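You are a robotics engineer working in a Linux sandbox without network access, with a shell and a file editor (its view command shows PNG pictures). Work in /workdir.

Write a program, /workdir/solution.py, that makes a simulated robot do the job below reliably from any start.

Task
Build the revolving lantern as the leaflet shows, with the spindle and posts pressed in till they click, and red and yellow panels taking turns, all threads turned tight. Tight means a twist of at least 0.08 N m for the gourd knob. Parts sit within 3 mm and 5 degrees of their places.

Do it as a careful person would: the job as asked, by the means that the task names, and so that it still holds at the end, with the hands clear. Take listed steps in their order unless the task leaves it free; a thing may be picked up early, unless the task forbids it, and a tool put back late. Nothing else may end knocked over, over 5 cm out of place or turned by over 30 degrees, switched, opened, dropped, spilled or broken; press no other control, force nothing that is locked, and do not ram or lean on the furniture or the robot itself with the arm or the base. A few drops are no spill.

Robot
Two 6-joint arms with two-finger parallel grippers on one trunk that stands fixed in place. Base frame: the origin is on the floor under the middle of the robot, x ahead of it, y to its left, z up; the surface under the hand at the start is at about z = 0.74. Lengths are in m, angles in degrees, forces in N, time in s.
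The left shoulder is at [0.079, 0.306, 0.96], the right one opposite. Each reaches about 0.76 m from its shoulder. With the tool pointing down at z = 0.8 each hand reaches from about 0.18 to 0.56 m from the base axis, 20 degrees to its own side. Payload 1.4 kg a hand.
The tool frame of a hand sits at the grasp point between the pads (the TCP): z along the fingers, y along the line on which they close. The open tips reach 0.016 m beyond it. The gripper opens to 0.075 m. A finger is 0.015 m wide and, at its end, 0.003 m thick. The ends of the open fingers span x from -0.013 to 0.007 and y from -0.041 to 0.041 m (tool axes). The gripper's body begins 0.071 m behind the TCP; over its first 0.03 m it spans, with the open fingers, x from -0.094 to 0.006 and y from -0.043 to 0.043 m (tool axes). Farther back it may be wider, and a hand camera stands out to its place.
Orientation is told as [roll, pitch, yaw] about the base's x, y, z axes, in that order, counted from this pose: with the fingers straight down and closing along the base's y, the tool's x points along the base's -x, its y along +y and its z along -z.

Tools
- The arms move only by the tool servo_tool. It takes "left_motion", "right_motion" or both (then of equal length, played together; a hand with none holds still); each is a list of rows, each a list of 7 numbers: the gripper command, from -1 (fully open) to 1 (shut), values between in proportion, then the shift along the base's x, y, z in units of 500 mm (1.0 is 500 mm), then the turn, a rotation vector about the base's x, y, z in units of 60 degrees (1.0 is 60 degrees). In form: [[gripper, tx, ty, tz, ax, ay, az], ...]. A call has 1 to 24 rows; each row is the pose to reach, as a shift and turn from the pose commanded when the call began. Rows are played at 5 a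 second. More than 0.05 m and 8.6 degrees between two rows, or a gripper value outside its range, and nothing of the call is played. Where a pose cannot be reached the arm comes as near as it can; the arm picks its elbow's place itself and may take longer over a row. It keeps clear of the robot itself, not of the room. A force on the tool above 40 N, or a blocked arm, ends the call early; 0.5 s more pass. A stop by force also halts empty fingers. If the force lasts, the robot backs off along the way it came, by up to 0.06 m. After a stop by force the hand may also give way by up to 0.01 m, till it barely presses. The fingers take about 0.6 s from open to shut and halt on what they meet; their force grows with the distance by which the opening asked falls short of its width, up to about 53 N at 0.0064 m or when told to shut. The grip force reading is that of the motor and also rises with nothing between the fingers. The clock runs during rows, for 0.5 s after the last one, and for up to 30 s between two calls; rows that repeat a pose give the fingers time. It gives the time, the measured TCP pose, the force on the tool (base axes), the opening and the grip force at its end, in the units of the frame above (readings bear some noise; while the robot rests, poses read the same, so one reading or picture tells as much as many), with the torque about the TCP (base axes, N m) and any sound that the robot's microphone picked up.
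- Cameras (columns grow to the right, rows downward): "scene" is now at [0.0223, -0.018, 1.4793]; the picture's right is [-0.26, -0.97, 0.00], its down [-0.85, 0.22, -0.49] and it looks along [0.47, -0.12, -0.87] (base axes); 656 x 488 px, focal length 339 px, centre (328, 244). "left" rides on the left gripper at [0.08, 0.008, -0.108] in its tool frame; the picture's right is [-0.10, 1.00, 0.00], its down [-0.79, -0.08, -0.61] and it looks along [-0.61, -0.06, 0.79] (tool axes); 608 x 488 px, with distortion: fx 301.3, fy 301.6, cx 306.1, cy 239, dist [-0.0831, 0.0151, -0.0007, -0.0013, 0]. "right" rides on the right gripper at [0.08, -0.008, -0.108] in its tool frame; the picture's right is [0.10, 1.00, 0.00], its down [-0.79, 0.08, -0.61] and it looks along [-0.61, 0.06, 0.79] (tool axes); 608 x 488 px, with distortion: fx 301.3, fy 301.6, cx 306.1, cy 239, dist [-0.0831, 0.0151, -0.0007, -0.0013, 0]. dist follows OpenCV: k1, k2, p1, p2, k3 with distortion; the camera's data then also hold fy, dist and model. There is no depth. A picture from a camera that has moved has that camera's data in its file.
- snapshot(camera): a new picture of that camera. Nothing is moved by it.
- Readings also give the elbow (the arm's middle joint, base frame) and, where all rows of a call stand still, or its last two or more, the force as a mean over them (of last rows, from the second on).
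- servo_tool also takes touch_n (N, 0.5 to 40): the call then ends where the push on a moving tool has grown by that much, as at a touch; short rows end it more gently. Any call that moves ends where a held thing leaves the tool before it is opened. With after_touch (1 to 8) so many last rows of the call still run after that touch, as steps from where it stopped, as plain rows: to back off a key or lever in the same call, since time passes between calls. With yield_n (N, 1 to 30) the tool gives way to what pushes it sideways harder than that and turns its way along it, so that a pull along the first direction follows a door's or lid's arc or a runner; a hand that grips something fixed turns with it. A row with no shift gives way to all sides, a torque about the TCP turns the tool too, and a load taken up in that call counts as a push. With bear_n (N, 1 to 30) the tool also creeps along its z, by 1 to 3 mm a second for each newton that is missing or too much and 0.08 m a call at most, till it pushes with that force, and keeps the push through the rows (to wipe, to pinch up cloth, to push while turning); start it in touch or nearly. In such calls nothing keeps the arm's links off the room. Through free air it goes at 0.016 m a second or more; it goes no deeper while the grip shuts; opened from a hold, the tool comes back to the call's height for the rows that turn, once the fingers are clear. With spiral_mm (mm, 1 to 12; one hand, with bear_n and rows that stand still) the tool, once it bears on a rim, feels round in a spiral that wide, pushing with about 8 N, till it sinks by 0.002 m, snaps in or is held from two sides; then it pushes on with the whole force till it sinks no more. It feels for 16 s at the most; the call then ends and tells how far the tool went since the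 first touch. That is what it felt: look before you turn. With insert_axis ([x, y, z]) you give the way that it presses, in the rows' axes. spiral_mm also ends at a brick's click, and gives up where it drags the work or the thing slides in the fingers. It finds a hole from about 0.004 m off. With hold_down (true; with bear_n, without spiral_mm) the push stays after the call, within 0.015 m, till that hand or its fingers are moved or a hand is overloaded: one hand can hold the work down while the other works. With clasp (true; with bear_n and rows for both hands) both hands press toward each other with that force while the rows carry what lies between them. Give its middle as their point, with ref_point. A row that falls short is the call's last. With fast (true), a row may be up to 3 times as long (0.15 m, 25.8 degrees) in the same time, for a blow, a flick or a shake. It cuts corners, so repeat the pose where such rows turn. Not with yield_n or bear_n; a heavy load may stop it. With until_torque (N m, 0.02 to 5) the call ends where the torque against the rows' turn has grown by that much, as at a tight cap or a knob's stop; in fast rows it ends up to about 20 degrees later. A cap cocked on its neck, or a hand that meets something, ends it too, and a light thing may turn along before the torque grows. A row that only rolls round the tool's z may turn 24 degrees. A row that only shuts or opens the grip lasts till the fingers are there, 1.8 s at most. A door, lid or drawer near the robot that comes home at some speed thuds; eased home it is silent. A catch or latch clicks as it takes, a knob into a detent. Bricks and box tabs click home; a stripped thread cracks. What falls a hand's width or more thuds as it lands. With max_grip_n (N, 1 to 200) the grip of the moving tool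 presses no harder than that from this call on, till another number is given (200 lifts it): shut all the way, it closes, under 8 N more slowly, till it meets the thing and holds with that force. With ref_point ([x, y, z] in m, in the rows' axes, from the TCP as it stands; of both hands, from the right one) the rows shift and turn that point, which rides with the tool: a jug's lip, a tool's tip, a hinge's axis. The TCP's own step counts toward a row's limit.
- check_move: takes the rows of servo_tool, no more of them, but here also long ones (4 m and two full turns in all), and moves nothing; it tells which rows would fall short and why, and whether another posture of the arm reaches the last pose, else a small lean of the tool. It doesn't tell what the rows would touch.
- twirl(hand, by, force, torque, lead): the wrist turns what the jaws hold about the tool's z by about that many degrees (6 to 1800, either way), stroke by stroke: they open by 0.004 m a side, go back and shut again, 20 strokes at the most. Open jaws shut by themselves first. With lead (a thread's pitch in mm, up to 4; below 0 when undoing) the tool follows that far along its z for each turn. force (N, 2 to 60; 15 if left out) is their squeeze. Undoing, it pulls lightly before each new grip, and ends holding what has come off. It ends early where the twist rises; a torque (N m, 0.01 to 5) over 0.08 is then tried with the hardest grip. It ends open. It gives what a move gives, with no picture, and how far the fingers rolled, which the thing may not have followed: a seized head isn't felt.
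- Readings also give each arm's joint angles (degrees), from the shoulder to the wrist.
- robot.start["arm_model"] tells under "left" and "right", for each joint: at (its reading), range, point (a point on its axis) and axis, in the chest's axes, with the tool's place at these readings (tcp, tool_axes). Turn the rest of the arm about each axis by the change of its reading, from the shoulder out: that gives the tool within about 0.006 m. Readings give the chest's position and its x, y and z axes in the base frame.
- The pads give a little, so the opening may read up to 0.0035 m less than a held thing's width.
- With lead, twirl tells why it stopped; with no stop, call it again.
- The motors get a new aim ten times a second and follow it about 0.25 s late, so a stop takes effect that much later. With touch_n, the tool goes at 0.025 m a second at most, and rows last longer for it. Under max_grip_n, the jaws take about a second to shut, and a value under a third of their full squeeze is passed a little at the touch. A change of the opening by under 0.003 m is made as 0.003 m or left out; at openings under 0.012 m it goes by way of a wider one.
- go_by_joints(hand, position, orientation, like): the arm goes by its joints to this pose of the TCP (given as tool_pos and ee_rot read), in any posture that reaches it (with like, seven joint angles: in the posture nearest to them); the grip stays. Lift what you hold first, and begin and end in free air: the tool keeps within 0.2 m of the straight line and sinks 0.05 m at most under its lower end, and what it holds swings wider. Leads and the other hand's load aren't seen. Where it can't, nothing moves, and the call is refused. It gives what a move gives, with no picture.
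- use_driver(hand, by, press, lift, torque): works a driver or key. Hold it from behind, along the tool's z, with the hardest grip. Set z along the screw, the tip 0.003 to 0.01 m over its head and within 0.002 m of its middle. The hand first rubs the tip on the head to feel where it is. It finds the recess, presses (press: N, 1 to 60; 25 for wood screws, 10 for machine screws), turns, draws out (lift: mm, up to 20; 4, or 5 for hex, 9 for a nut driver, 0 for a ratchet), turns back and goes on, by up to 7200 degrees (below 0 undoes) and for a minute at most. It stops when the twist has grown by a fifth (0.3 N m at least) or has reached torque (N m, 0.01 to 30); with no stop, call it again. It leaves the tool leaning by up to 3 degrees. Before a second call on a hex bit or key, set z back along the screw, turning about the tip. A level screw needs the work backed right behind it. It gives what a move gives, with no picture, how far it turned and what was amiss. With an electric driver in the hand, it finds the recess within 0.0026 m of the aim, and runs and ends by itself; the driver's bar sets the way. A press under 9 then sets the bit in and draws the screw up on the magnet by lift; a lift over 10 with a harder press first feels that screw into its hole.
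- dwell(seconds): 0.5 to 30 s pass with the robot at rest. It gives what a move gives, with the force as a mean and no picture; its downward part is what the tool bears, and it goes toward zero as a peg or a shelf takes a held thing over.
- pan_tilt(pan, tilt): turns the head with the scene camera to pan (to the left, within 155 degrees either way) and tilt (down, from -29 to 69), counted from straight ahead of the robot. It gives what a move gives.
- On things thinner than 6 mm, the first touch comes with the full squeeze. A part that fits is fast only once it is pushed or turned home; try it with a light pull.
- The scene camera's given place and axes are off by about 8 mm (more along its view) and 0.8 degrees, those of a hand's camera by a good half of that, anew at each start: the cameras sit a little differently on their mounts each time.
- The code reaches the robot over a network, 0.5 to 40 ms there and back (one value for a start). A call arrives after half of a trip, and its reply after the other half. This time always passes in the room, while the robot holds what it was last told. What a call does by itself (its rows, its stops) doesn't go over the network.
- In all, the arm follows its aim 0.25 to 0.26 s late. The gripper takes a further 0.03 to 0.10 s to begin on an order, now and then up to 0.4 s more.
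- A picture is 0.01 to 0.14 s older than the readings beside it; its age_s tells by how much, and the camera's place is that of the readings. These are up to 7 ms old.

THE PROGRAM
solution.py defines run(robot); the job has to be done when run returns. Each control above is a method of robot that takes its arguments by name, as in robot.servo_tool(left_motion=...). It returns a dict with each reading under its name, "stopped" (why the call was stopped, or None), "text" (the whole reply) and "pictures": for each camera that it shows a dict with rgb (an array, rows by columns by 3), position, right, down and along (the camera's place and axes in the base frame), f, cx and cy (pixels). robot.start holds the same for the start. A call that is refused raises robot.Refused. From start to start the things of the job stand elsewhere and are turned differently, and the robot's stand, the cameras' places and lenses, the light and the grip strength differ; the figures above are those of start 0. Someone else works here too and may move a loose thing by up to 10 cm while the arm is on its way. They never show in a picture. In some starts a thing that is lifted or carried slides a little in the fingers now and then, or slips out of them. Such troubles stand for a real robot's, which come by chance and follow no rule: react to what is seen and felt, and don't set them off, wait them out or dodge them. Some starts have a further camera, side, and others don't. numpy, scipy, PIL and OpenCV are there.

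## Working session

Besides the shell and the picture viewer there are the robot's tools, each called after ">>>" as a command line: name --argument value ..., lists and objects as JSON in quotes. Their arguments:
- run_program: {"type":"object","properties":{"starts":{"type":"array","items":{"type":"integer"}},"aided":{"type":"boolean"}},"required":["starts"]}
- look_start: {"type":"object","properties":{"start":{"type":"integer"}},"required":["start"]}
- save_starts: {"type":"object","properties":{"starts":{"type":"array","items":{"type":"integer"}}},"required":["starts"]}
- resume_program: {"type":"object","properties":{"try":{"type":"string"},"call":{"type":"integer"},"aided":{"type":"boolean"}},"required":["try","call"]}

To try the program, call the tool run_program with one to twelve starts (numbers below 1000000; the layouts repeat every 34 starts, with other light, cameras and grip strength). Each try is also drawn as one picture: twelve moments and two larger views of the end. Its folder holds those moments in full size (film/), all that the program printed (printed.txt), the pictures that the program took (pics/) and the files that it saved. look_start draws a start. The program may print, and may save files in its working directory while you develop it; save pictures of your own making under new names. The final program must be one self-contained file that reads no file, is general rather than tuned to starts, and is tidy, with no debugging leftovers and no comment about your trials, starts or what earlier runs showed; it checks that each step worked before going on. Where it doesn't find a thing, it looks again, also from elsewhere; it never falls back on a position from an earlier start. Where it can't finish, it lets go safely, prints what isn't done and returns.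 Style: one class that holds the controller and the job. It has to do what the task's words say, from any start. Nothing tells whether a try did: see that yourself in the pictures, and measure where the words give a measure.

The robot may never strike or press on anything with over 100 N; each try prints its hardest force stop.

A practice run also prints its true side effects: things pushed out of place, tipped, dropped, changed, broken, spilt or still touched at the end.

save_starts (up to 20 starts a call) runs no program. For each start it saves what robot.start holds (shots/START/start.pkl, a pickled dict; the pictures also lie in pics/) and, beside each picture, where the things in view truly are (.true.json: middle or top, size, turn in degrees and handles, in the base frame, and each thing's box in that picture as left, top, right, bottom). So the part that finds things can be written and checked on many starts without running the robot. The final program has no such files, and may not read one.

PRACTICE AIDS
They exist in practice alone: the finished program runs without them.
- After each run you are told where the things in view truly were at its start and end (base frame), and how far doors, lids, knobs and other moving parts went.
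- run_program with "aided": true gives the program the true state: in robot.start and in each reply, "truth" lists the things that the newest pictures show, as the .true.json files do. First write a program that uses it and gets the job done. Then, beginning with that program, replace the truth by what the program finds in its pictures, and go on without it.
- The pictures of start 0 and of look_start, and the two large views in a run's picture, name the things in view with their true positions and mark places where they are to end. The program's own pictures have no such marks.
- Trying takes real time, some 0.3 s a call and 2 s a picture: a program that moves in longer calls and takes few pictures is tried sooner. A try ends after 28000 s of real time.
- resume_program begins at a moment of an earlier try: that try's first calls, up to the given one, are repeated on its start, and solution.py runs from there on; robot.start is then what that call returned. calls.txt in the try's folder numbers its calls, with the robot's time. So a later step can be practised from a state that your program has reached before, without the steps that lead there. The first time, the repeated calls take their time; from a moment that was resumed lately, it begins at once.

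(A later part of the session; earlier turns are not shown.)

```bash
cd /workdir; sed -n 1,440p src/f_job.py
```

```text
# ---------------------------------------------------------------- the job

ALL_ROUND = np.arange(0, 360, 15)
LANTERN_SITE = np.array([0.32, -0.06, TABLE])
LOOKOUTS = [(0.6, -0.42), (0.62, -0.17), (0.35, -0.6), (0.24, -0.3), (0.22, -0.05), (0.25, 0.3),
            (0.6, 0.2)]


def upright(yaws):
    return turn(z=np.asarray(yaws))


def lying(middle, height):
    """Resting poses of a thing on its side, from the heights (mm) of its middle and of its axis."""
    return upright(ALL_ROUND) @ shift(-middle * MM, 0, height * MM) @ turn(y=90)


# For each kind of thing: the region (x0, x1, y0, y1) and the resting poses it is looked for in.
WHOLE_TABLE = (0.15, 0.8, -0.8, 0.5)
SEARCH = {
    "base": ((0.2, 0.65, -0.4, 0.35), upright(range(-30, 30, 10))),
    "post rack": ((0.35, 0.65, -0.1, 0.6), upright([0])),
    "panel rack": ((0.35, 0.65, -0.65, 0.05), upright([0])),
    "crown": ((0.15, 0.7, -0.3, 0.6), upright(range(0, 60, 8))),
    "rotor": (WHOLE_TABLE, np.r_[upright([0]), lying(25, 52)[::2]]),
    "leaflet": ((0.45, 0.85, -0.45, 0.45), upright(range(-32, 33, 4))),
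    "ring": (WHOLE_TABLE, upright(range(0, 120, 20))),
    "knob": (WHOLE_TABLE, np.r_[lying(16, 14), upright([0])]),
    "spindle": (WHOLE_TABLE, lying(55, 5.9)),
    "post": (WHOLE_TABLE, lying(78, 9.1) @ turn(z=30)),
    "panel": (WHOLE_TABLE, lying(62, 1.5) @ turn(z=90)),
}


def grasps(height, yaws, pitches, width, opening, approach, lift=30, back=0, ranked=True):
    """Ways to take a part, coming down on it; if ranked, the first pitch is best. Lengths are in mm."""
    yaw, pitch = grid(yaws, pitches)
    poses = tool_pose((0, 0, height * MM), yaw, pitch) @ shift((-pitch / 6).clip(0, 4) * MM, 0, -back * MM)
    return Record(poses=poses, costs=ranked * abs(pitch - pitches[0]) / 10, width=width * MM,
                  opening=opening * MM, approach=approach * MM, lift=lift * MM)


GRASPS = {
    "base": grasps(36.5, ALL_ROUND, (0, -10, -20), 22, 50, 35, 10),
    "spindle": grasps(113, (-30, -15, 0, 15, 30), (-22, -15, -30, -38), 4.3, 21, 42),
    "ring": grasps(19, ALL_ROUND, (18, 22), 56, 75, 45),
    "rotor": grasps(70, ALL_ROUND, (-5, -15, -25, -35, 5), 16.4, 50, 36),
    "post": grasps(128, CORNERS, (-20, -10, -27, -34), 18, 30, 55),
    "panel": grasps(113, (0, 180), (-25, -18, -12, -32, -40), 3, 22, 40, 35),
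    "crown": grasps(28, ALL_ROUND, (-10, 0, -20, -30), 29.2, 56, 45),
    "knob": grasps(23, ALL_ROUND, (0,), 28, 50, 50),
}
SLANTS = (-50, 50, -47, 47, -54, 54)
FROM_THE_SIDE = (90, -90, 75, -75, 105, -105, 60, -60, 120, -120, 130, -130)

# Ways to take a part that lies on its side so that the same hold can set it upright.
RIGHTING = {
    "spindle": grasps(78, (0, 180), SLANTS, 11.8, 30, 40, back=17, ranked=False),
    "rotor": grasps(68, (0, 180), SLANTS, 16.4, 44, 40, ranked=False),
    "post": grasps(118, (-30, 150), SLANTS, 19.4, 40, 40, back=13, ranked=False),
    "knob": grasps(15, (0, 180), SLANTS, 28, 48, 40, back=8, ranked=False),
}

# Ways to take a part that is badly placed, only to set it down again at a better spot.
FETCHING = {
    "spindle": grasps(52, (0, 180), FROM_THE_SIDE, 11.8, 30, 40, back=14, ranked=False),
    "ring": grasps(20, ALL_ROUND, (0, -15, -25, -35, -42), 56, 75, 45),
    "post": grasps(78, (-30, 150), FROM_THE_SIDE, 19.4, 40, 40, back=11, ranked=False),
    "knob": grasps(15, (0, 180), FROM_THE_SIDE, 28, 48, 40, back=8, ranked=False),
}


def fitting(height, clear, entry, yaws=ALL_ROUND, radius=0.0, clicks=False):
    """How a part goes on: its seats, and the heights (mm) over them where it is free and where it enters."""
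    return Record(seats=shift(radius, 0, height * MM) @ upright(yaws), clear=clear * MM,
                  entry=entry * MM, clicks=clicks)


FITTINGS = {
    "spindle": fitting(18.3, 14.7, 14.7, clicks=True),
    "ring": fitting(18, 126, 15),
    "rotor": fitting(77.7, 66, 18),
    "post": fitting(18.5, 13.2, 13.2, CORNERS + 30, SOCKET_RADIUS, clicks=True),
    "panel": fitting(31.8, 134, 128, (90, -90), APOTHEM * MM),
    "crown": fitting(159.7, 15, 15, CORNERS),
    "knob": fitting(39.7, 4, 4),
}
RACK_FITTING = fitting(0, 19, 19)
IN_SEAT = doubt_of(2.0, 2.0)
KNOB_HOME = 34.2 * MM
KNOB_PITCH = 1.0 * MM
KNOB_TWIST = 0.16


def strain(joints):
    """A cost that grows toward the joints' limits, and is infinite close to them."""
    margin = joint_margin(joints)
    return np.where(margin > 3, ((18 - margin).clip(0) / 10) ** 2 + (joints[..., 5] / 100) ** 2, np.inf)


def crowding(room):
    """A cost that grows as the room round the hand shrinks, and is infinite when none is left."""
    return np.where(room > 0.0015, ((0.016 - room).clip(0) / 0.008) ** 2, np.inf)


def screened(hulls, eyes, targets):
    """Whether a hull lies in the line of sight from each eye to its target."""
    return gaps_to(hulls, np.linspace(eyes, targets, 16, axis=-2)[..., :-2, :], 0, 0.003).min(-1) < 0.002


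def parked(hand):
    return tool_pose((0.2, 0.53 * SIDE[hand], 1.0), 45 * SIDE[hand], -10)


def raised(pose, height):
    return shift(z=height) @ pose


def apart(pose, other):
    return np.linalg.norm(pose[..., :3, 3] - other[..., :3, 3], axis=-1)


def tally(things):
    """How many edge points of these things the last fit has found, and how many were in view."""
    return np.sum([(thing.count, thing.total) for thing in things], axis=0)


def agrees(things):
    """Whether the last fit has found these things, but for one at most that may have been moved."""
    whole = tally(things)
    rests = [whole - tally([thing for thing in things if rides_on(thing, root)])
             for root in things if root.parent is None and root.seen < 0.25]
    return whole[0] > 0.4 * whole[1] or any(count > 0.55 * total > 40 for count, total in rests)


def offset_from(seat, thing):
    return (placed(thing) - placed(seat))[:3, 3]


def holding_at(arm, seat, height=0.0):
    """Where the arm's tool stands when its load is this high over a seat."""
    return raised(placed(seat), height) @ inverse(arm.grip.pose @ arm.load.pose)


def lose(thing, seats):
    """Gives up a thing's place; it may yet be found in one of these seats, if it was right over it."""
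    thing.haunts = [seat for seat in seats
                    if seat.parent is not None and np.hypot(*offset_from(seat, thing)[:2]) < 0.01]
    hang(thing, None)
    thing.known = False


def turning_poses(arm, point):
    """The longest clockwise turn that the hand, pointing down, can make at a point; 2 degrees apart."""
    poses = tool_pose(point, np.arange(300, -300, -2.0))
    able = joint_margin(joints_for(arm, poses)) > 6
    if not able.any():
        raise RuntimeError(f"the {arm.name} hand can't turn the knob")
    runs = np.split(np.arange(len(poses)), np.flatnonzero(np.diff(able)) + 1)
    return poses[max(runs, key=lambda run: able[run].sum())]


class LanternBuilder:
    """Controls the two arms and does the job. A step that goes wrong raises RuntimeError."""

    def __init__(self, robot):
        self.robot = robot
        self.arms = {hand: make_arm(hand, robot.start) for hand in SIDE}
        self.kit = make_kit()
        self.base = self.kit["base"]
        self.clicked = False
        self.redness = {f"panel {k + 1}": 0.0 for k in range(6)}
        self.pressed_in = set()
        self.note(robot.start)

    # ------------------------------------------------------------ moving

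    def note(self, reply):
        """Takes over the readings of a reply."""
        self.reply = reply
        self.clicked |= any(word in str(reply.get("heard")) for word in ("snap", "click"))
        for hand, arm in self.arms.items():
            arm.width = reply[hand + "_gripper_width"]
            arm.tool.solids = finger_solids(arm.width)
            set_reading(arm, read_pose(reply, hand))
        return reply

    def servo(self, arm, commands, **options):
        """Plays these commanded poses as rows; returns whether all of them were played."""
        jaws = 1 - 2 * arm.opening / FULL_OPENING
        for first in range(0, len(commands), 24):
            steps = [step_between(arm.command, pose) for pose in commands[first:first + 24]]
            rows = [[jaws, *(offset / 0.5), *(rotation / 60)] for offset, rotation in steps]
            reply = self.note(self.robot.servo_tool(
                **{arm.name + "_motion": np.array(rows).tolist()}, **options))
            stopped = reply["stopped"] or any("out of reach" in key for key in reply)
            if stopped:
                arm.command, arm.sag = arm.read, np.zeros((2, 3))
            else:
                arm.command = commands[first + len(rows) - 1]
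            self.check_load(arm)
            if stopped:
                return False
        return True

    def check_load(self, arm):
        thing = arm.load
        if thing is not None and arm.width < 0.4 * arm.plan.ways.width:
            arm.load = None
            lose(thing, arm.plan.seats)
            raise RuntimeError(f"the {thing.name} has slipped out of the fingers")

    def move(self, arm, *poses, pace=1.0, rest=0, touching=False, **options):
        """Moves the tool in straight lines through true poses, then rests for some rows.

        Unless something may be touching, what the arm stays behind is taken as its sag.
        """
        commands = [arm.command]
        for pose in poses:
            commands += in_steps(np.array([commands[-1], stepped(reading_for(arm, pose), arm.sag)]), pace)
        done = self.servo(arm, commands[1:] + commands[-1:] * rest, **options)
        if not touching:
            arm.sag += 0.8 * (step_between(arm.read, arm.command) - arm.sag)
        return done

    def travel(self, arm, pose, opening=None, makes_way=False):
        """Takes the tool to a pose by a way that keeps clear of everything known.

        If the other arm is in the way, it is parked first, unless this one makes way for it.
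        """
        goal, other, width = joints_for(arm, pose), self.other(arm), max(arm.width, opening or 0)

        def free_route():
            hulls = arm_hulls(other, other.joints)
            if gaps_to(hulls, *arm_balls(arm, goal, width, arm.load)).min() > 0:
                return find_route(arm, goal, hulls + self.hulls(arm.tool), width)

        route = free_route()
        if route is None and not makes_way:
            self.park(other, makes_way=True)
            route = free_route()
        if route is None or joint_margin(goal) < 0:
            raise RuntimeError(f"the {arm.name} hand finds no free way")
        if opening is not None and arm.load is None:
            arm.opening = opening
        commands = [arm.command]
        for start, end in zip(route, route[1:]):
            reads = links(arm.name, np.linspace(start, end, 24)[1:])[-1]
            commands += in_steps(np.array(commands[-1:] + [stepped(read, arm.sag) for read in reads]))
        if not self.servo(arm, commands[1:] + commands[-1:]):
            raise RuntimeError(f"the {arm.name} hand was stopped on its way")
        arm.sag += 0.5 * (step_between(arm.read, arm.command) - arm.sag)

    def settle(self, arm, pose, point=(0, 0, 0), tolerance=0.0005, tries=4):
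        """Corrects the tool till a point that rides with it stands over its place."""
        for _ in range(tries):
            miss = carry(pose, point) - carry(arm.tool.pose, point)
            if np.hypot(*miss[:2]) < tolerance and abs(miss[2]) < 0.002:
                break
            self.move(arm, pose)

    def set_jaws(self, arm, opening, **options):
        arm.opening = opening
        self.servo(arm, [arm.command], **options)

    def park(self, arm, makes_way=False):
        if apart(arm.tool.pose, parked(arm.name)) > 0.05:
            self.travel(arm, parked(arm.name), makes_way=makes_way)

    def other(self, arm):
        return self.arms["left" if arm.name == "right" else "right"]

    def empty_hands(self, y):
        """The arms that hold nothing, the one nearer to this side first."""
        arms = [arm for arm in self.arms.values() if arm.load is None]
        return sorted(arms, key=lambda arm: -SIDE[arm.name] * y)

    def things(self):
        """The things whose places are known."""
        return [thing for thing in self.kit.values() if is_known(thing)]

    def family(self, root):
        return [root] + [thing for thing in self.kit.values()
                         if thing is not root and rides_on(thing, root)]

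    def hulls(self, but=None):
        return hulls_of(thing for thing in self.things() if not rides_on(thing, but))

    # ------------------------------------------------------------ seeing

    def hand_view(self, arm):
        picture = self.robot.snapshot(camera=arm.name)["pictures"][arm.name]
        return make_view(picture, arm.eye, [each.tool for each in self.arms.values()] + self.things())

    def scene_view(self):
        picture = self.robot.snapshot(camera="scene")["pictures"]["scene"]
        eye = frame(camera_pose(picture), doubt=doubt_of([6, 6, 10], 0.6))
        view = make_view(picture, eye, self.things())
        fit([(view, view.bodies)], [eye], search=True)
        return view

    def look(self, arm, *loose, watched=False):
        """Takes a picture with the hand's camera and corrects the arm, its load and the things.

        When watched, the other hand's picture of the same moment is fitted along with it.
        """
        arms = [arm, self.other(arm)] if watched else [arm]
        views = [self.hand_view(each) for each in arms]
        around = [thing for thing in self.things() if thing.kind not in ("trunk", "leaflet")
                  and not any(rides_on(thing, each.grip) for each in self.arms.values())]
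        movable = [thing for thing in around if thing.parent is None or any(thing is it for it in loose)]
        free = [each.tool for each in arms] + movable
        priors = [item.pose.copy() for item in free]
        rough_fit(views[0], around, [arm.tool] + movable)
        if watched:
            rough_fit(views[1], around, [arms[1].tool])
        held, gripped, slid = [], [], []
        if arm.load is not None:
            held, gripped, slid = [arm.load], [arm.grip], [self.find_load(arm, views)]
        covariance = fit([(view, around + held) for view in views], free + gripped, priors + slid)
        if agrees(around):
            for k, each in enumerate(arms):
                learn_faults(each, covariance[6 * k:6 * k + 6, 6 * k:6 * k + 6])
        else:
            for item, prior in zip(free + gripped, priors + slid):
                item.pose = prior
        return views[0]

    def find_load(self, arm, views):
        """Fits the load in the fingers, also as if it had slid; returns where it is expected there."""
        grip, sights = arm.grip, [(view, [arm.load]) for view in views[::-1]]
        before, doubt, fits = grip.pose, grip.doubt, []
        for merit, grip.doubt in ((1.12, doubt), (1.0, SLID_IN_GRIP)):
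            grip.pose = before
            fit(sights, [grip], search=True, reaches=(4, 2.5, 2))
            fits.append((merit * (arm.load.count + 20) * arm.load.seen, grip.pose))
        slid = fits[1][0] > fits[0][0]
        grip.pose, grip.doubt = fits[int(slid)][1], doubt
        return grip.pose if slid else before

    def confirm(self, arm, thing, watched=False):
        """Looks, and makes sure that a thing, and all loose things in plain view, are where they were."""
        place = frame(thing.pose, thing.parent)
        view = self.look(arm, thing, watched=watched)
        missing = thing.count < 0.25 * thing.total - 5
        for root in self.things():
            if root.parent is None and root.kind in GRASPS:
                (count, total), needed, pose = tally(self.family(root)), rides_on(thing, root), root.pose
                if count <= 0.5 * total if needed else count < 0.25 * total > 25:
                    moved = self.find(view, root, pose) and apart(pose, root.pose) > 0.004
                    if moved and (needed or root.seen > 0.5) or needed and not root.known:
                        raise RuntimeError(f"the {root.name} is not where it was")
                    root.pose, root.known = pose, True
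        if missing and thing.parent is not None:
            lose(thing, [place])
            raise RuntimeError(f"the {thing.name} is not seen in its place")

    def viewpoint(self, arm, targets, hulls, distances, across=None):
        """A free tool pose from which the hand's camera sees these points, best across a heading."""
        uniform, count = np.random.default_rng(0).uniform, 3000
        poses = tool_pose((0, 0, 0), uniform(-180, 180, count), uniform(-45, 10, count))
        sights = np.c_[uniform(-0.55, -0.2, count), uniform(-0.35, 0.35, count), np.ones(count)]
        sights = np.einsum("nij,nj->ni", poses[:, :3, :3], sights)
        sights /= np.linalg.norm(sights, axis=1, keepdims=True)
        distance = uniform(*distances, count)
        eyes = targets.mean(0) - distance[:, None] * sights
        poses[:, :3, 3] = eyes - poses[:, :3, :3] @ arm.eye.pose[:3, 3]
        costs = strain(solve(arm.name, poses)) + 10 * distance
        if across is not None:
            costs += 4 * (sights @ turn(z=across)[:3, 0]) ** 2 + 4 * sights[:, 2] ** 2
        for best in np.argsort(costs)[:1200].reshape(4, -1):
            joints = joints_for(arm, poses[best])
            totals = (costs[best] + strain(joints) + 5 * screened(hulls, eyes[best, None], targets).mean(1)
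                      + crowding(clearance(arm, joints, hulls, FULL_OPENING) - 0.024))
            if np.isfinite(totals.min()):
                return poses[best[totals.argmin()]]
        return None

    def inspect(self, targets, *loose, arm=None):
        """Looks at these points from a distance; returns the view, or None if no hand can."""
        for arm in [arm] if arm else self.empty_hands(targets[:, 1].mean()):
            self.park(self.other(arm))
            spot = self.viewpoint(arm, targets, self.hulls(), (0.26, 0.45))
            if spot is not None:
                self.travel(arm, spot, FULL_OPENING)
                return self.look(arm, *loose)
        return None

    def watch(self, arm, poses, target):
        """Brings the other hand to where it sees from the side what this one does at the last pose."""
        watcher, hulls = self.other(arm), self.hulls()
        for pose in poses:
            for rise in (0, 0.08):
                hulls += arm_hulls(arm, joints_for(arm, raised(pose, rise)))
        spot = self.viewpoint(watcher, target[None], hulls, (0.24, 0.5), heading(poses[-1]))
        self.travel(watcher, parked(watcher.name) if spot is None else spot, FULL_OPENING)

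    def find(self, view, thing, near=None):
        """Looks for a thing in this view, all over the table or near a pose; returns whether it is found."""
        (region, rests), bodies = SEARCH[thing.kind], self.family(thing)
        before = thing.pose
        if thing is self.base:
            rests = turn(z=heading(before)) @ rests
        if near is not None:
            region = np.repeat(near[:2, 3], 2) + (-0.13, 0.13, -0.13, 0.13)
        guesses = locate(view, bodies, region, rests, 0.008 if thing.kind == "leaflet" else 0.004)
        others = [body for body in view.bodies if not rides_on(body, thing)]
        view.bodies, fits = others + bodies, []
        for score, pose in guesses[:6]:
            if score >= 0.7 * guesses[0][0]:
                thing.pose, thing.doubt = pose, on_table(pose, 5, 5)
                fit([(view, bodies)], [thing], search=True, reaches=(4, 3, 2))
                fits.append((thing.seen * thing.count * np.sqrt(score), thing.seen, score, thing.pose))
        _, thing.seen, score, thing.pose = max(fits, key=lambda entry: entry[0])
        thing.doubt = on_table(thing.pose)
        thing.known = score > 0.2 and (thing.seen > 0.3 or thing.kind == "leaflet")
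        if not thing.known:
            thing.pose, view.bodies = before, others
        return thing.known

    def sort_panels(self, view):
        """Adds what a view shows of the panels' colours; the three reddest count as red."""
        for name in self.redness:
            self.redness[name] += redness(view, self.kit[name])
        for rank, name in enumerate(sorted(self.redness, key=self.redness.get)):
            self.kit[name].solids[1].colour = "yellow" if rank < 3 else "red"

    def survey(self):
        """Finds the things on the table from the head, and ties each arm's readings to them."""
        for hand, arm in self.arms.items():
            view = make_view(self.robot.start["pictures"][hand], arm.eye, [arm.tool])
            fit([(view, [arm.tool])], [arm.eye], search=True)
            self.park(arm)
        view = self.scene_view()
        for name in ("base", "post rack", "panel rack", "crown", "rotor", "leaflet", "ring", "knob"):
            self.find(view, self.kit[name])
        self.sort_panels(view)
        bodies = [thing for thing in self.things() if thing.kind != "trunk"]
```

```bash
cd /workdir; sed -n 441,870p src/f_job.py
```

```text
        roots = [thing for thing in bodies if thing.parent is None]
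        for thing in roots:
            thing.doubt = 25 * thing.doubt
        fit([(view, bodies)], [view.eye] + roots, reaches=(3, 2, 2))
        for thing in roots:
            thing.doubt = thing.doubt / 25
        for name in ("base", "post rack", "panel rack"):
            self.seek(self.kit[name])
        for arm in self.arms.values():
            view = self.inspect(self.base.pose[None, :3, 3], arm=arm)
            if view is not None:
                self.sort_panels(view)

    def seek(self, thing):
        """Makes sure that a thing's place is known: from the head, else from the hands."""
        thing = lineage(thing)[-1]
        if is_known(thing):
            return
        for seat in thing.haunts:
            thing.parent, thing.pose, thing.doubt = seat.parent, seat.pose, IN_SEAT
            middle = carry(placed(thing), thing.skin.mean(0))
            if self.inspect(middle[None], thing) is not None and thing.seen > 0.4:
                return
            lose(thing, [])
        for arm in self.arms.values():
            self.park(arm)
        if self.find(self.scene_view(), thing):
            return
        last_seen = [thing.pose[:2, 3]] if thing.pose[2, 3] > 0 else []
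        for x, y in last_seen + LOOKOUTS:
            view = self.inspect(np.column_stack(grid((x - 0.04, x + 0.04), (y - 0.07, y, y + 0.07), 0.755)))
            if view is not None and self.find(view, thing, shift(x, y, TABLE)):
                return
        raise RuntimeError(f"the {thing.name} is nowhere to be seen")

    # ------------------------------------------------------------ planning

    def reach_costs(self, arm, poses, holds, ways, height, hulls):
        """What it costs the arm to come down from a height, for each pose of a thing and each hold."""
        tools = (poses[:, None] @ holds).reshape(-1, 4, 4)
        able = np.flatnonzero(joint_margin(solve(arm.name, tools)) > -3)
        costs = np.full(len(tools), np.inf)
        if len(able):
            joints = np.array([joints_for(arm, raised(tools[able], rise)) for rise in (0, height / 3, height)])
            strains = strain(joints).max(0)
            able, joints = able[np.isfinite(strains)], joints[:, np.isfinite(strains)]
            costs[able] = strains[np.isfinite(strains)]
        if len(able):
            room = np.min([clearance(arm, row, hulls, ways.opening) for row in joints], 0)
            eyes = (tools[able] @ arm.eye.pose)[:, :3, 3]
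            costs[able] += crowding(room) + screened(hulls, eyes, poses[able // len(holds), :3, 3] + 0.02 * UP)
        return costs.reshape(len(poses), -1)

    def plans(self, thing, starts, goals, hover, ways, goal_costs=0.0):
        """For each start, the best hand, grasp and goal for taking a thing to one of the goals."""
        hulls, best = self.hulls(thing), [Record(cost=np.inf)] * len(starts)
        for arm in self.empty_hands(0):
            picks = ways.costs + self.reach_costs(arm, starts, ways.poses, ways, ways.approach, hulls)
            usable = np.flatnonzero(np.isfinite(picks).any(0))
            if not len(usable):
                continue
            places = self.reach_costs(arm, goals, ways.poses[usable], ways, hover, hulls).T + goal_costs
            for start, totals in enumerate(picks[:, usable] + places.min(1)):
                k = totals.argmin()
                if totals[k] < best[start].cost:
                    best[start] = Record(cost=totals[k], arm=arm, ways=ways, grasp=ways.poses[usable[k]],
                                         goal=places[k].argmin())
        return best

    def plan(self, thing, goals, hover, ways, goal_costs=0.0):
        return self.plans(thing, placed(thing)[None], goals, hover, ways, goal_costs)[0]

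    def free_spots(self, thing, rests):
        """Resting poses for a small thing at a few roomy spots in the easy reach of the nearer hand."""
        side = 1 if placed(thing)[1, 3] > 0.05 else -1
        x, y = grid(np.arange(0.24, 0.42, 0.02), np.arange(0.12, 0.46, 0.02) if side > 0
                    else np.arange(-0.66, -0.2, 0.02))
        room = gaps_to(self.hulls(thing), np.c_[x, y, 0 * x + 0.78], 0, 0.12)
        merits = (np.minimum(room, np.hypot(x - LANTERN_SITE[0], y - LANTERN_SITE[1]) - 0.13)
                  - 0.3 * abs(np.hypot(x - 0.06, y - 0.3 * side) - 0.3))
        spots = []
        for _ in range(3):
            k = merits.argmax()
            spots.append(shift(x[k], y[k], TABLE) @ rests)
            merits[np.hypot(x - x[k], y - y[k]) < 0.05] = -np.inf
        return np.concatenate(spots)

    def prepare(self, thing, goals, hover, goal_costs=0.0):
        """Plans a thing's way to one of the goals; one that lies badly is first fetched nearer."""
        ways = (GRASPS if lean(placed(thing)) < 45 else RIGHTING).get(thing.kind)
        if ways is None:
            raise RuntimeError(f"the fingers can't take the {thing.name} as it lies")
        plan = self.plan(thing, goals, hover, ways, goal_costs)
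        if plan.cost > 9 and thing.parent is None and thing.kind in FETCHING:
            x, y, _ = carry(thing.pose, thing.skin.mean(0))
            spots = self.free_spots(thing, upright(ALL_ROUND[::2]) @ shift(-x, -y, -TABLE) @ thing.pose)
            onward = np.array([each.cost for each in self.plans(thing, spots, goals, hover, ways, goal_costs)])
            detour = self.plan(thing, spots, 0.03, FETCHING[thing.kind], onward)
            if np.isfinite(detour.cost) and onward[detour.goal] < plan.cost - 2:
                self.relocate(thing, detour, spots[detour.goal])
                plan = self.plan(thing, goals, hover, ways, goal_costs)
        if not np.isfinite(plan.cost):
            raise RuntimeError(f"no hand can bring the {thing.name} to its place")
        return plan

    # ------------------------------------------------------------ taking and placing

    def take(self, thing, plan):
        """Takes hold of a thing and lifts it clear of what it stood in."""
        arm, ways = plan.arm, plan.ways
        self.travel(arm, raised(placed(thing) @ plan.grasp, ways.approach), ways.opening)
        self.confirm(arm, thing)
        goal = placed(thing) @ plan.grasp
        self.settle(arm, raised(goal, ways.approach - 0.006), tolerance=0.0015, tries=2)
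        self.move(arm, raised(goal, 0.003), pace=0.5)
        self.confirm(arm, thing)
        self.settle(arm, placed(thing) @ plan.grasp, tolerance=0.001, tries=3)
        self.set_jaws(arm, 0.0)
        if not 0.4 * ways.width < arm.width < ways.width + 0.004:
            self.withdraw(arm, ways.opening, ways.approach)
            raise RuntimeError(f"the fingers have missed the {thing.name}")
        lift = FITTINGS[thing.kind].clear + 0.012 if thing.parent is self.base else ways.lift
        plan.seats = [frame(thing.pose, thing.parent)]
        arm.grip.pose, arm.load, arm.plan = np.eye(4), thing, plan
        arm.grip.doubt = ROUND_IN_GRIP if thing.kind == "knob" else IN_GRIP
        hang(thing, arm.grip)
        offset = to_twist(thing.pose @ plan.grasp) * (1, 0, 1, 0, 1, 0)
        thing.pose = from_twist(offset) @ inverse(plan.grasp)
        self.move(arm, raised(arm.tool.pose, lift), pace=0.4, rest=1)

    def withdraw(self, arm, opening, rise):
        self.set_jaws(arm, opening)
        self.move(arm, raised(arm.tool.pose, rise), pace=0.7)

    def let_go(self, arm, seat, rise=0.0):
        """Leaves the load in a seat, and looks whether it stays there."""
        thing, ways = arm.load, arm.plan.ways
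        thing.parent, thing.pose, thing.known, arm.load = seat.parent, seat.pose, True, None
        thing.doubt = on_table(seat.pose) if seat.parent is None else IN_SEAT
        self.withdraw(arm, ways.opening, max(ways.approach, rise))
        self.confirm(arm, thing, watched=seat.parent is not None)

    def set_down(self, arm, pose, rest=None):
        """Carries the load to a pose on the table, from which it may drop into a resting pose."""
        spot = frame(pose)
        self.travel(arm, holding_at(arm, spot, arm.plan.ways.lift))
        self.look(arm)
        self.move(arm, holding_at(arm, spot, -0.004), pace=0.3, rest=1, touching=True)
        self.let_go(arm, frame(shift(*offset_from(spot, arm.load)[:2]) @ (pose if rest is None else rest)))

    def relocate(self, thing, plan, pose, rest=None):
        self.park(self.other(plan.arm))
        self.take(thing, plan)
        self.set_down(plan.arm, pose, rest)

    def put_back(self, arm):
        """Returns the load to where it was taken from."""
        seat = arm.plan.seats[0]
        if seat.parent is None:
            self.set_down(arm, seat.pose)
        else:
            way = FITTINGS[arm.load.kind] if seat.parent is self.base else RACK_FITTING
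            self.enter(arm, seat, way)
            self.lower(arm, seat)
            self.let_go(arm, seat)

    def fetch(self, thing, parent, poses, hover):
        """Takes a part, unless it is in hand; returns the arm and the seat that it reaches best."""
        goals = placed(parent) @ poses
        for arm in self.arms.values():
            if arm.load is thing:
                hold = inverse(arm.grip.pose @ thing.pose)[None]
                costs = self.reach_costs(arm, goals, hold, arm.plan.ways, hover, self.hulls(thing))
                if np.isfinite(costs.min()):
                    return arm, frame(poses[costs.argmin()], parent)
            if arm.load is not None:
                self.put_back(arm)
        plan = self.prepare(thing, goals, hover)
        self.take(thing, plan)
        return plan.arm, frame(poses[plan.goal], parent)

    def enter(self, arm, seat, way, poses=()):
        """Brings the load over its seat, with the other hand watching, and finds the way in."""
        thing = arm.load
        arm.plan.seats[1:] = [seat]
        self.watch(arm, [arm.tool.pose, *poses, holding_at(arm, seat, way.clear), holding_at(arm, seat)],
                   raised(placed(seat), way.entry)[:3, 3])
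        self.travel(arm, holding_at(arm, seat, way.clear + 0.018))
        self.confirm(arm, lineage(seat)[-1], watched=True)
        if way.clear > way.entry + 0.002:
            self.settle(arm, holding_at(arm, seat, way.clear + 0.008), tolerance=0.0015, tries=2)
        for aside in ((0, 0), (0, 0), (1.2, 0), (-0.6, 1), (-0.6, -1)):
            aim = frame(shift(*np.multiply(aside, MM)) @ seat.pose, seat.parent)
            self.move(arm, holding_at(arm, aim, way.entry + 0.008), pace=0.5)
            self.look(arm, seat.parent, watched=True)
            self.settle(arm, holding_at(arm, aim, way.entry + 0.004), (arm.grip.pose @ thing.pose)[:3, 3])
            self.move(arm, holding_at(arm, aim, max(way.entry - 0.009, -0.003)), pace=0.08, touching=True)
            if self.height(arm, seat) < max(way.entry - 0.0045, 0.0018):
                return
        raise RuntimeError(f"the {thing.name} does not go in")

    def height(self, arm, seat):
        return offset_from(seat, arm.load)[2]

    def lower(self, arm, seat):
        """Lowers the load, which has entered, till it rests in its seat."""
        self.move(arm, holding_at(arm, seat, -0.004), pace=0.35, rest=1, touching=True)
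        if abs(self.height(arm, seat)) > 0.0022:
            self.look(arm, watched=True)
            self.move(arm, holding_at(arm, seat, -0.008), pace=0.2, rest=1, touching=True)
            if self.height(arm, seat) > 0.003:
                raise RuntimeError(f"the {arm.load.name} does not go home")
            self.move(arm, holding_at(arm, seat, -0.001), touching=True)

    def press(self, arm, seat):
        """Pushes the load, which has entered, harder and harder till it clicks in."""
        self.clicked = False
        self.move(arm, holding_at(arm, seat, -0.004), pace=0.35, rest=1, touching=True)
        aim = reading_for(arm, holding_at(arm, seat))
        for force in range(12, 50, 4):
            aim[2, 3] = arm.read[2, 3]
            command = stepped(pushing(arm.name, aim, -force * UP), arm.sag)
            if self.clicked or not self.servo(arm, in_steps(np.array([arm.command, command]), 0.3)):
                break
        if self.clicked:
            self.pressed_in.add(arm.load.name)
        self.move(arm, holding_at(arm, seat, self.height(arm, seat).clip(0)), pace=0.6, touching=True)
        if not self.clicked:
            raise RuntimeError(f"the {arm.load.name} does not click in")

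    # ------------------------------------------------------------ the leaflet's steps

    def place_base(self):
        """Sets the base down where the hands reach all of its sides well."""
        base = self.base
        for arm in self.arms.values():
            if arm.load is base:
                self.put_back(arm)
        self.seek(base)
        x, y, yaw = grid(np.arange(0.3, 0.46, 0.01), np.arange(-0.2, 0.11, 0.01),
                         heading(base.pose) + np.arange(-30, 31, 6))
        sites = np.r_[[base.pose], shift(x, y, TABLE) @ turn(z=yaw)]
        x, y = sites[:, :2, 3].T
        costs = (((np.hypot(x - 0.06, y + 0.3) - 0.35).clip(0) / 0.02) ** 2 + ((0.3 - x).clip(0) / 0.015) ** 2
                 + ((np.hypot(x - 0.06, y - 0.3) - 0.44).clip(0) / 0.03) ** 2
                 + (wrap(heading(sites) - np.arctan2(y + 0.3, x - 0.06) / DEG, 60) / 15) ** 2
                 + crowding(gaps_to(self.hulls(base), sites[:, :3, 3] + 0.02 * UP, 0.118))
                 + 5 * apart(sites, base.pose))
        if costs[0] > costs.min() + 1.5:
            best = np.argsort(costs)[:6]
            plan = self.prepare(base, sites[best], 0.01, costs[best])
            self.relocate(base, plan, sites[best[plan.goal]])

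    def mount(self, name, angle=0):
        """Puts a part on the lantern, at an angle round its axis."""
        thing = self.kit[name]
        way = FITTINGS[thing.kind]
        poses = turn(z=angle) @ way.seats

        def sits():
            return thing.parent is self.base and (
                name in self.pressed_in if way.clicks else apart(poses[0], thing.pose) < 0.003)

        if name == "spindle" and thing.parent is not self.base:
            self.place_base()
        self.seek(self.base)
        self.seek(thing)
        if not sits():
            arm, seat = self.fetch(thing, self.base, poses, way.clear + 0.018)
            self.enter(arm, seat, way)
            (self.press if way.clicks else self.lower)(arm, seat)
            self.let_go(arm, seat, way.clear + 0.01 if name == "ring" else 0)
            if not sits():
                lose(thing, [seat])
                raise RuntimeError(f"the {name} does not seem to sit right")
        thing.pose = poses[abs(wrap(heading(poses) - heading(thing.pose))).argmin()]

    def stand_knob(self):
        """Sets the knob up on the table, so that it can be taken from above."""
        knob = self.kit["knob"]
        for arm in self.arms.values():
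            if arm.load is knob:
                self.put_back(arm)
        self.seek(knob)
        if knob.parent is not None:
            return
        view = self.inspect(knob.pose[None, :3, 3])
        if view is not None and not self.find(view, knob, knob.pose):
            raise RuntimeError("the knob is not where it was")
        if lean(knob.pose) > 45:
            tilt, yaw = grid((-11, -5, 0, 5, 11), ALL_ROUND)
            goals = self.free_spots(knob, shift(z=0.002) @ upright(yaw) @ turn(y=tilt))
            plan = self.prepare(knob, goals, 0.03, np.tile(abs(tilt) / 6, 3))
            self.relocate(knob, plan, goals[plan.goal], shift(*goals[plan.goal][:2, 3], TABLE))
            if lean(knob.pose) > 45:
                raise RuntimeError("the knob has fallen over")

    def clear_site(self):
        """Takes the knob away from where the lantern will stand in the way of the hands."""
        knob = self.kit["knob"]
        if is_known(knob) and np.linalg.norm(placed(knob)[:3, 3] - LANTERN_SITE) < 0.25:
            self.stand_knob()

    def start_knob(self):
        """Sets the knob on the crown's stud; it is left in the fingers, ready to be turned."""
        knob, crown, way = self.kit["knob"], self.kit["crown"], FITTINGS["knob"]
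        if not any(arm.load is knob for arm in self.arms.values()):
            self.stand_knob()
        if knob.parent is not crown:
            arm, seat = self.fetch(knob, crown, way.seats, way.clear + 0.018)
            poses = turning_poses(arm, holding_at(arm, seat)[:3, 3])
            seat.pose = seat.pose @ turn(z=heading(poses[0]) - heading(holding_at(arm, seat)))
            self.enter(arm, seat, way, poses[::-25])
            knob.parent, knob.pose, arm.load = crown, seat.pose, None

    def screw_knob(self):
        """Turns the knob on, stroke by stroke with a light grip, till it is tight on the crown."""
        knob, crown = self.kit["knob"], self.kit["crown"]
        self.seek(self.base)
        if knob.parent is not crown:
            self.start_knob()
        arm = min(self.arms.values(), key=lambda arm: apart(arm.tool.pose, placed(knob)))
        drags = []
        for count in range(1, 25):
            poses = turning_poses(arm, carry(placed(knob), (0, 0, 0.023)))
            if apart(poses[0], arm.tool.pose) > 0.01:
                self.travel(arm, raised(poses[0], 0.045), 0.046)
                self.confirm(arm, self.base, watched=True)
                self.move(arm, poses[0], pace=0.4)
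                continue
            self.set_jaws(arm, 0.0, max_grip_n=10)
            free = self.move(arm, *raised(poses[::-8][::-1], -0.002), pace=2.2, touching=True,
                             fast=True, until_torque=0.12)
            if free:
                drags.append(self.reply[arm.name + "_moment"][2])
            tight = not free and self.tighten(arm, np.median(drags + [0.05]))
            self.set_jaws(arm, 0.046)
            reached = np.linalg.norm(poses - arm.tool.pose, axis=(1, 2)).argmin()
            knob.pose = raised(knob.pose, -KNOB_PITCH * reached / 180)
            if tight:
                self.move(arm, raised(arm.tool.pose, 0.03), pace=0.6)
            else:
                self.move(arm, *poses[:reached + 1:12][::-1], pace=3.15, rest=1, fast=True)
            if tight or count % 3 == 1:
                knob.doubt = doubt_of([0.3, 0.3, 2.0], 0.1)
                self.confirm(arm, knob, watched=True)
                knob.pose = shift(z=knob.pose[2, 3])
            if tight:
                if knob.pose[2, 3] > KNOB_HOME + 0.0025:
                    raise RuntimeError("the knob binds above its seat")
                return
        raise RuntimeError("the knob does not come tight")

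    def tighten(self, arm, drag):
        """Twists the knob on with a firm grip; returns whether it takes the twist beyond the drag."""
        self.set_jaws(arm, 0.0, max_grip_n=40)
        start, twists = raised(arm.command, -0.004), [0.0]
        for angle in range(1, 20):
            if not self.servo(arm, [start @ turn(z=angle)]):
                break
            twists.append(self.reply[arm.name + "_moment"][2] - drag)
            if np.mean(twists[-2:]) > KNOB_TWIST:
                arm.command = raised(arm.command, 0.004)
                return True
        return False

    # ------------------------------------------------------------ the whole job

    def back_off(self):
        """Lifts the hands, with what they hold, straight out of whatever they are near."""
        for arm in self.arms.values():
            if arm.load is None and arm.opening == 0:
                self.set_jaws(arm, max(arm.width + 0.018, 0.02))
            for _ in range(5):
                if clearance(arm, arm.joints, self.hulls(arm.tool), arm.width, arm.load) > 0.012:
                    break
                self.move(arm, raised(arm.tool.pose, 0.035), pace=0.5)

    def attempt(self, step, *arguments, tries=6):
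        """Does a step, starting it afresh when something goes wrong; returns whether it is done."""
        for count in range(tries):
            try:
                if count:
                    self.back_off()
                step(*arguments)
                return True
            except (RuntimeError, self.robot.Refused) as trouble:
                print(f"Trouble: {trouble}.")
        return False

    def clear_hands(self):
        """Puts back what is still held and takes the hands away from the work."""
        for arm in self.arms.values():
            if arm.load is not None and not self.attempt(self.put_back, arm, tries=2) and arm.load is not None:
                self.attempt(self.lay_down, arm, tries=2)
        for arm in self.arms.values():
            self.attempt(self.park, arm, tries=3)

    def lay_down(self, arm):
        """Leaves the load on a free spot of the table."""
        self.set_down(arm, self.free_spots(arm.load, upright([heading(placed(arm.load))]))[0])

    def steps(self):
        """The job in the leaflet's order: what each step is to achieve, and how it is done."""
        yield "the parts are found", self.survey
        self.attempt(self.clear_site, tries=2)
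        for name in ("spindle", "ring", "rotor"):
            yield f"the {name} is fitted", self.mount, name
        for k, angle in enumerate(CORNERS):
            yield f"post {k + 1} is pressed in", self.mount, f"post {k + 1}", angle
        for colour, angles in (("red", CORNERS[::2] + 30), ("yellow", CORNERS[1::2] + 30)):
            names = [name for name in self.redness if self.kit[name].solids[1].colour == colour]
            for count, (name, angle) in enumerate(zip(names, angles)):
                yield f"{colour} panel {count + 1} is fitted", self.mount, name, angle
        yield "the crown is fitted", self.mount, "crown"
        yield "the knob is screwed tight", self.screw_knob

    def build(self):
        for aim, *step in self.steps():
            if not self.attempt(*step):
                self.attempt(self.back_off, tries=2)
                self.clear_hands()
                print(f"Not done: the job has stopped before {aim}; the later steps are left, too.")
                return
        self.clear_hands()
        print("The lantern is built.")
```

```bash
cd /workdir; cat devrun.py; cat vdev.py; cat show.py; cat t21.py; nproc; free -g; ls runs
```

```text
"""Development wrapper: logs calls and looks, keeps checkpoints."""
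exec(open('/workdir/vdev.py').read())
import traceback
LOG=open('log.txt','w');VIEWS=[]
def log(*a):
    print(*a,file=LOG);LOG.flush()
class Proxy:
    def __init__(s,robot): s._r=robot;s.start=robot.start;s.Refused=robot.Refused;s.n=0;s.truth=robot.start.get('truth');s.pics=[]
    def __getattr__(s,name):
        def call(**k):
            s.n+=1
            try: r=getattr(s._r,name)(**k)
            except s.Refused as e:
                log('#%d'%s.n,name,'REFUSED',e);raise
            if name=='snapshot': s.truth=r.get('truth');s.pics=s.pics[-1:]+[r['pictures'][k['camera']]];return r
            if name=='check_move': return r
            hs=[h for h in SIDE if h+'_motion' in k or k.get('hand')==h];o=''
            for h in hs:
                rows=k.get(h+'_motion')
                if rows: o+=' %s %drows g%.0f d%s r%s'%(h[0],len(rows),(1-rows[-1][0])*37.5,(np.array(rows[-1][1:4])*500).round(1),(np.array(rows[-1][4:])*60).round(1))
                o+=' -> %s F%s M%s w%.1f'%((np.array(r[h+'_tool_pos'])*1000).round(1),r[h+'_ft_force'],r[h+'_moment'],r[h+'_gripper_width']*1000)
            ex={a:b for a,b in r.items() if not a.startswith(('left_','right_','chest','head')) and a not in('t','text','truth','pictures') and 'allow' not in a and b is not None}
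            log('  #%d t%.1f %s%s'%(s.n,r.get('t',0),'' if name=='servo_tool' else name,o),{a:b for a,b in k.items() if 'motion' not in a} or '',ex or '')
            return r
        return call
class Dev(LanternBuilder):
    def dump(s,tag,view=None):
        st={k:v for k,v in vars(s).items() if k not in('robot','reply')}
        views=view if isinstance(view,list) else [view] if view else []
        pickle.dump(dict(state=st,pics=s.robot.pics[-len(views):] if views else [],truth=s.robot.truth,eyes=[v.eye for v in views],n=s.robot.n),open('%s_%03d.pkl'%(tag,s.robot.n),'wb'))
    def look(s,arm,*a,**k):
        t0=time.process_time();T=arm.tool.pose.copy();G=arm.grip.pose.copy();B={n:placed(t) for n,t in s.kit.items()}
        for t in s.kit.values(): t.total=0
        pre=pickle.dumps({k:v for k,v in vars(s).items() if k not in('robot','reply')});v=super().look(arm,*a,**k)
        pickle.dump(dict(state=pre,hand=arm.name,loose=[t.name for t in a],k=k),open('pre_%03d.pkl'%s.robot.n,'wb'))
        log('LOOK #%d %s %.2fs tool%s'%(s.robot.n,arm.name,time.process_time()-t0,tw(inverse(T)@arm.tool.pose)),'grip%s'%tw(inverse(G)@arm.grip.pose) if arm.load else '',
            'all %.2f'%(sum(t.count for t in s.kit.values() if t.total)/max(1,sum(t.total for t in s.kit.values()))),
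            ' '.join('%s:%.2f/%d%s'%(n.replace(' ',''),t.seen,t.total,'(%.1f)'%(1000*np.linalg.norm(placed(t)[:3,3]-B[n][:3,3]))) for n,t in s.kit.items() if t.total>10 and(t.parent is None or t is arm.load or any(t is x for x in a))))
        s.dump('post',s.views[-(2 if k.get('watched') else 1):])
        return v
    def hand_view(s,arm):
        v=super().hand_view(arm);VIEWS[:]=VIEWS[-1:]+[v];return v
    @property
    def views(s): return VIEWS
    def report(s,thing,seat,tag=''): log('rel'+tag,thing.name,tw(inverse(placed(seat))@placed(thing)),'seen %.2f'%thing.seen)
    def height(s,arm,seat): s.report(arm.load,seat);return super().height(arm,seat)
    def let_go(s,arm,seat,*a):
        t=arm.load;super().let_go(arm,seat,*a);s.report(t,seat,'eased')
    def find_load(s,arm,views):
        G=arm.grip.pose;r=super().find_load(arm,views)
        if r is not G: log('SLID',arm.load.name,tw(inverse(G)@r))
        return r
    def attempt(s,step,*a,**k):
        def wrapped(*a):
            try: step(*a)
            except (RuntimeError,s.robot.Refused) as e:
                log('TROUBLE',e,[f.name for f in traceback.extract_tb(e.__traceback__)][1:]);s.mark('trouble');raise
        r=super().attempt(wrapped,*a,**k)
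        if step.__name__ not in('park','back_off'): s.mark(str(a[0]) if a and isinstance(a[0],str) else step.__name__)
        return r
    def plans(s,thing,starts,*a,**k):
        t0=time.process_time();r=super().plans(thing,starts,*a,**k);p=min(r,key=lambda p:p.cost)
        log('PLAN',thing.name,len(starts),'%.1fs cost %.1f'%(time.process_time()-t0,p.cost),*((p.arm.name,tw(placed(thing)@p.grasp@FINGERS_DOWN),tw(a[0][p.goal]@p.grasp@FINGERS_DOWN)) if p.cost<1e9 else ()));return r
    def find(s,view,thing,near=None):
        t0=time.process_time();r=super().find(view,thing,near);log('FIND',thing.name,r,'%.1fs seen %.2f/%d'%(time.process_time()-t0,thing.seen,thing.total),tw(thing.pose));return r
    def mark(s,tag):
        log('=== MARK',tag,'call',s.robot.n,'t',s.reply['t']);s.dump('mark_'+tag.replace(' ','_'))
    @classmethod
    def make(cls,robot,resume=None):
        p=Proxy(robot)
        if resume is None: return cls(p)
        s=cls.__new__(cls);d=pickle.load(open(glob.glob('/workdir/runs/'+resume)[0],'rb'));s.pressed_in=set();vars(s).update(d['state']);s.robot=p;p.n=d['n']
        for t in s.kit.values():
            t.hulls=KINDS[t.kind][1];t.haunts=getattr(t,'haunts',[])
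            if t.kind!='panel': t.solids=KINDS[t.kind][0]()
        if 't' in robot.start: s.note(robot.start)
        return s
def guarded(f):
    def run(robot):
        try: f(robot)
        except Exception:
            log(traceback.format_exc());print(traceback.format_exc()[-200:])
    return run
import glob,pickle,json,time,os,sys
for _f in sorted(glob.glob('/workdir/src/[a-z]_*.py')):
    exec(compile(open(_f).read(),_f,'exec'))
from PIL import Image,ImageDraw
np.set_printoptions(precision=3,suppress=True,linewidth=170)
def tw(T): t=to_twist(T);return np.r_[t[:3]/MM,t[3:]/DEG].round(2)
def draw(view,bodies,s=2,box=None,rot=True):
    im=cv2.resize(view.rgb.astype('u1'),None,fx=s,fy=s,interpolation=cv2.INTER_CUBIC)
    e=trace(view,bodies,2.5) if bodies else None
    if e is not None and len(e.pixels):
        g,w=match(view,e,2);o=np.linalg.norm(g-e.pixels,axis=1)
        for p,oo,ww in zip(e.pixels,o,w):
            c=(0,255,0) if ww>.3 and abs(oo)<.7 else (255,255,0) if ww>.3 else (255,0,255)
            q=np.round((p+.5)*s-.5).astype(int)
            if 0<=q[0]<im.shape[1]-1 and 0<=q[1]<im.shape[0]-1: im[q[1]:q[1]+(s>2)+1,q[0]:q[0]+(s>2)+1]=c
    if box is not None:
        box=np.maximum(np.array(box),0).astype(int);im=im[box[1]*s:box[3]*s,box[0]*s:box[2]*s]
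    return (im[::-1,::-1] if rot else im).copy()
def around(view,body,m=12):
    p=pixels_of(view,carry(placed(body),np.concatenate([s.corners for s in body.solids])))
    return np.r_[p.min(0)-m,p.max(0)+m]
def sheet(ims,cols=2,out='/workdir/v/m.png'):
    h=max(i.shape[0] for i in ims);w=max(i.shape[1] for i in ims)
    M=np.zeros((h*((len(ims)+cols-1)//cols),w*cols,3),'u1')
    for k,i in enumerate(ims): M[k//cols*h:k//cols*h+i.shape[0],k%cols*w:k%cols*w+i.shape[1]]=i
    Image.fromarray(M).save(out)
def shape_fit2(P,keys,items,iters=3,reach=2.5,prior=3.0,spacing=3):
    """items: (sights, free, priors); sights: (view, body, make)"""
    P=dict(P);P0=dict(P)
    for it in range(iters):
        cache={}
        def get(make):
            if make not in cache:
                S=make(P);ed=lambda S:np.concatenate([s.corners[s.edges] for s in S if s.traced]);A=ed(S)
                cache[make]=S,A,np.stack([(ed(make({**P,k:P[k]+.05}))-A)/.05 for k in keys],-1)
            return cache[make]
        H=np.eye(len(keys))/prior**2;g=np.array([(P0[k]-P[k])/prior**2 for k in keys]);res=[]
        for sights,free,pri in items:
            for view,body,make in sights:
                if make: body.solids=get(make)[0]
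            for _ in range(2):
                found=[];mk=[]
                for view,body,make in sights:
                    e=trace(view,[body],spacing)
                    if len(e.pixels)<5: continue
                    found.append((view,e,*match(view,e,reach)));mk.append(make)
                adjust(found,free,pri,reach/2.5)
            st=block_diag(*[inverse(f.doubt) for f in free])
            dr=np.concatenate([to_twist(inverse(p)@f.pose) for p,f in zip(pri,free)])
            Hpp=st.copy();Hps=np.zeros((len(st),len(keys)));gp=-st@dr
            for (view,e,goal,w),make in zip(found,mk):
                px,Jp=edge_rows(view,e,free);Js=np.zeros((len(px),len(keys)))
                if make:
                    S,A,dA=get(make)
                    d=A[:,1]-A[:,0];L=(d*d).sum(1)+1e-14
                    t=(((e.points[:,None]-A[:,0])*d).sum(2)/L).clip(0,1)
                    j=np.linalg.norm(e.points[:,None]-A[:,0]-t[...,None]*d,axis=2).argmin(1);t=t[np.arange(len(j)),j][:,None,None]
                    dP=dA[j,0]*(1-t)+dA[j,1]*t
                    loose=frame(np.eye(4),e.bodies[0]);e2=Record(**{**vars(e),'bodies':[loose]})
                    Js=np.einsum('ni,nik->nk',edge_rows(view,e2,[loose])[1][:,:3],dP)
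                miss=((goal-px)*e.normals).sum(1);w=w/(1+(miss/(reach/2.5))**2)**2/1.2**2
                Hpp+=Jp.T@(Jp*w[:,None]);Hps+=Jp.T@(Js*w[:,None]);gp+=Jp.T@(w*miss)
                H+=Js.T@(Js*w[:,None]);g+=Js.T@(w*miss);res.append(miss[w>.1])
            H-=Hps.T@np.linalg.solve(Hpp,Hps);g-=Hps.T@np.linalg.solve(Hpp,gp)
        for k,x in zip(keys,np.linalg.solve(H,g)): P[k]+=x
    sd=np.sqrt(np.diag(np.linalg.inv(H)));res=np.concatenate(res)
    print('rms %.3f n %d'%(res.std(),len(res)),' '.join('%s=%.2f(%.2f)'%(k,P[k],s) for k,s in zip(keys,sd)))
    for sights,_,_ in items:
        for v,b,make in sights:
            if make: b.solids=make(P)
    return P
from vdev import *
def rundir(r): return glob.glob('/workdir/runs/%s*'%r)[0]
def loadv(run,n,tag='post'):
    d=pickle.load(open('%s/%s_%03d.pkl'%(rundir(run),tag,n),'rb'));b=LanternBuilder.__new__(LanternBuilder);vars(b).update(d['state'])
    return b,[make_view(p,e,[a.tool for a in b.arms.values()]+b.things()) for p,e in zip(d['pics'],d['eyes'])],d
def replay(run,n):
    d=pickle.load(open('%s/post_%03d.pkl'%(rundir(run),n),'rb'));p=pickle.load(open('%s/pre_%03d.pkl'%(rundir(run),n),'rb'))
    b=LanternBuilder.__new__(LanternBuilder);vars(b).update(pickle.loads(p['state']));pics=list(d['pics'])
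    b.robot=Record(snapshot=lambda camera:{'pictures':{camera:pics.pop(0)}});a=b.arms[p['hand']]
    return b,a,lambda:b.look(a,*[b.kit[n] for n in p['loose']],**p['k'])
if __name__=='__main__':
    ims=[];opt=dict(s=1,box=None,cols=3,raw=0,tag='post',only=None,at=None,m=25);opt.update(eval('dict(%s)'%(sys.argv[3] if len(sys.argv)>3 else '')))
    for n in eval(sys.argv[2]):
        b,vs,d=loadv(sys.argv[1],n,opt['tag'])
        for k,v in enumerate(vs):
            if opt['only'] not in(None,k): continue
            box=opt['box'] if not opt['at'] else around(v,b.kit[opt['at']],opt['m'])
            im=draw(v,[] if opt['raw'] else v.bodies,opt['s'],box,v.eye.parent is not None);cv2.putText(im,str(n),(5,20),0,.6,(255,255,0),2);ims.append(im)
    sheet(ims,opt['cols'])
from show import *
d=pickle.load(open(rundir('009')+'/post_003.pkl','rb'))
st=pickle.load(open('shots/5/start.pkl','rb'))
b=LanternBuilder(Record(start=st,snapshot=lambda camera:{'pictures':{'scene':d['pics'][0]}}))
v=b.scene_view()
for n in SEARCH:
    t0=time.time();r=b.find(v,b.kit[n]);print(n,r,'%.2f %.1fs'%(b.kit[n].seen,time.time()-t0),tw(b.kit[n].pose))
b.sort_panels(v);print(b.redness)
sheet([draw(v,v.bodies,2,(100,60,560,360),False)],1)
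2
               total        used        free      shared  buff/cache   available
Mem:               3           0           3           0           0           3
Swap:              0           0           0
003_start0
004_start5
005_start1
005_start8
007_start5
008_start5
009_start5
010_start5
011_start5
012_start5
013_start5
014_start5
015_start5
016_start5
017_start5
018_start5
019_start5
020_start5
021_start5
022_start5
```

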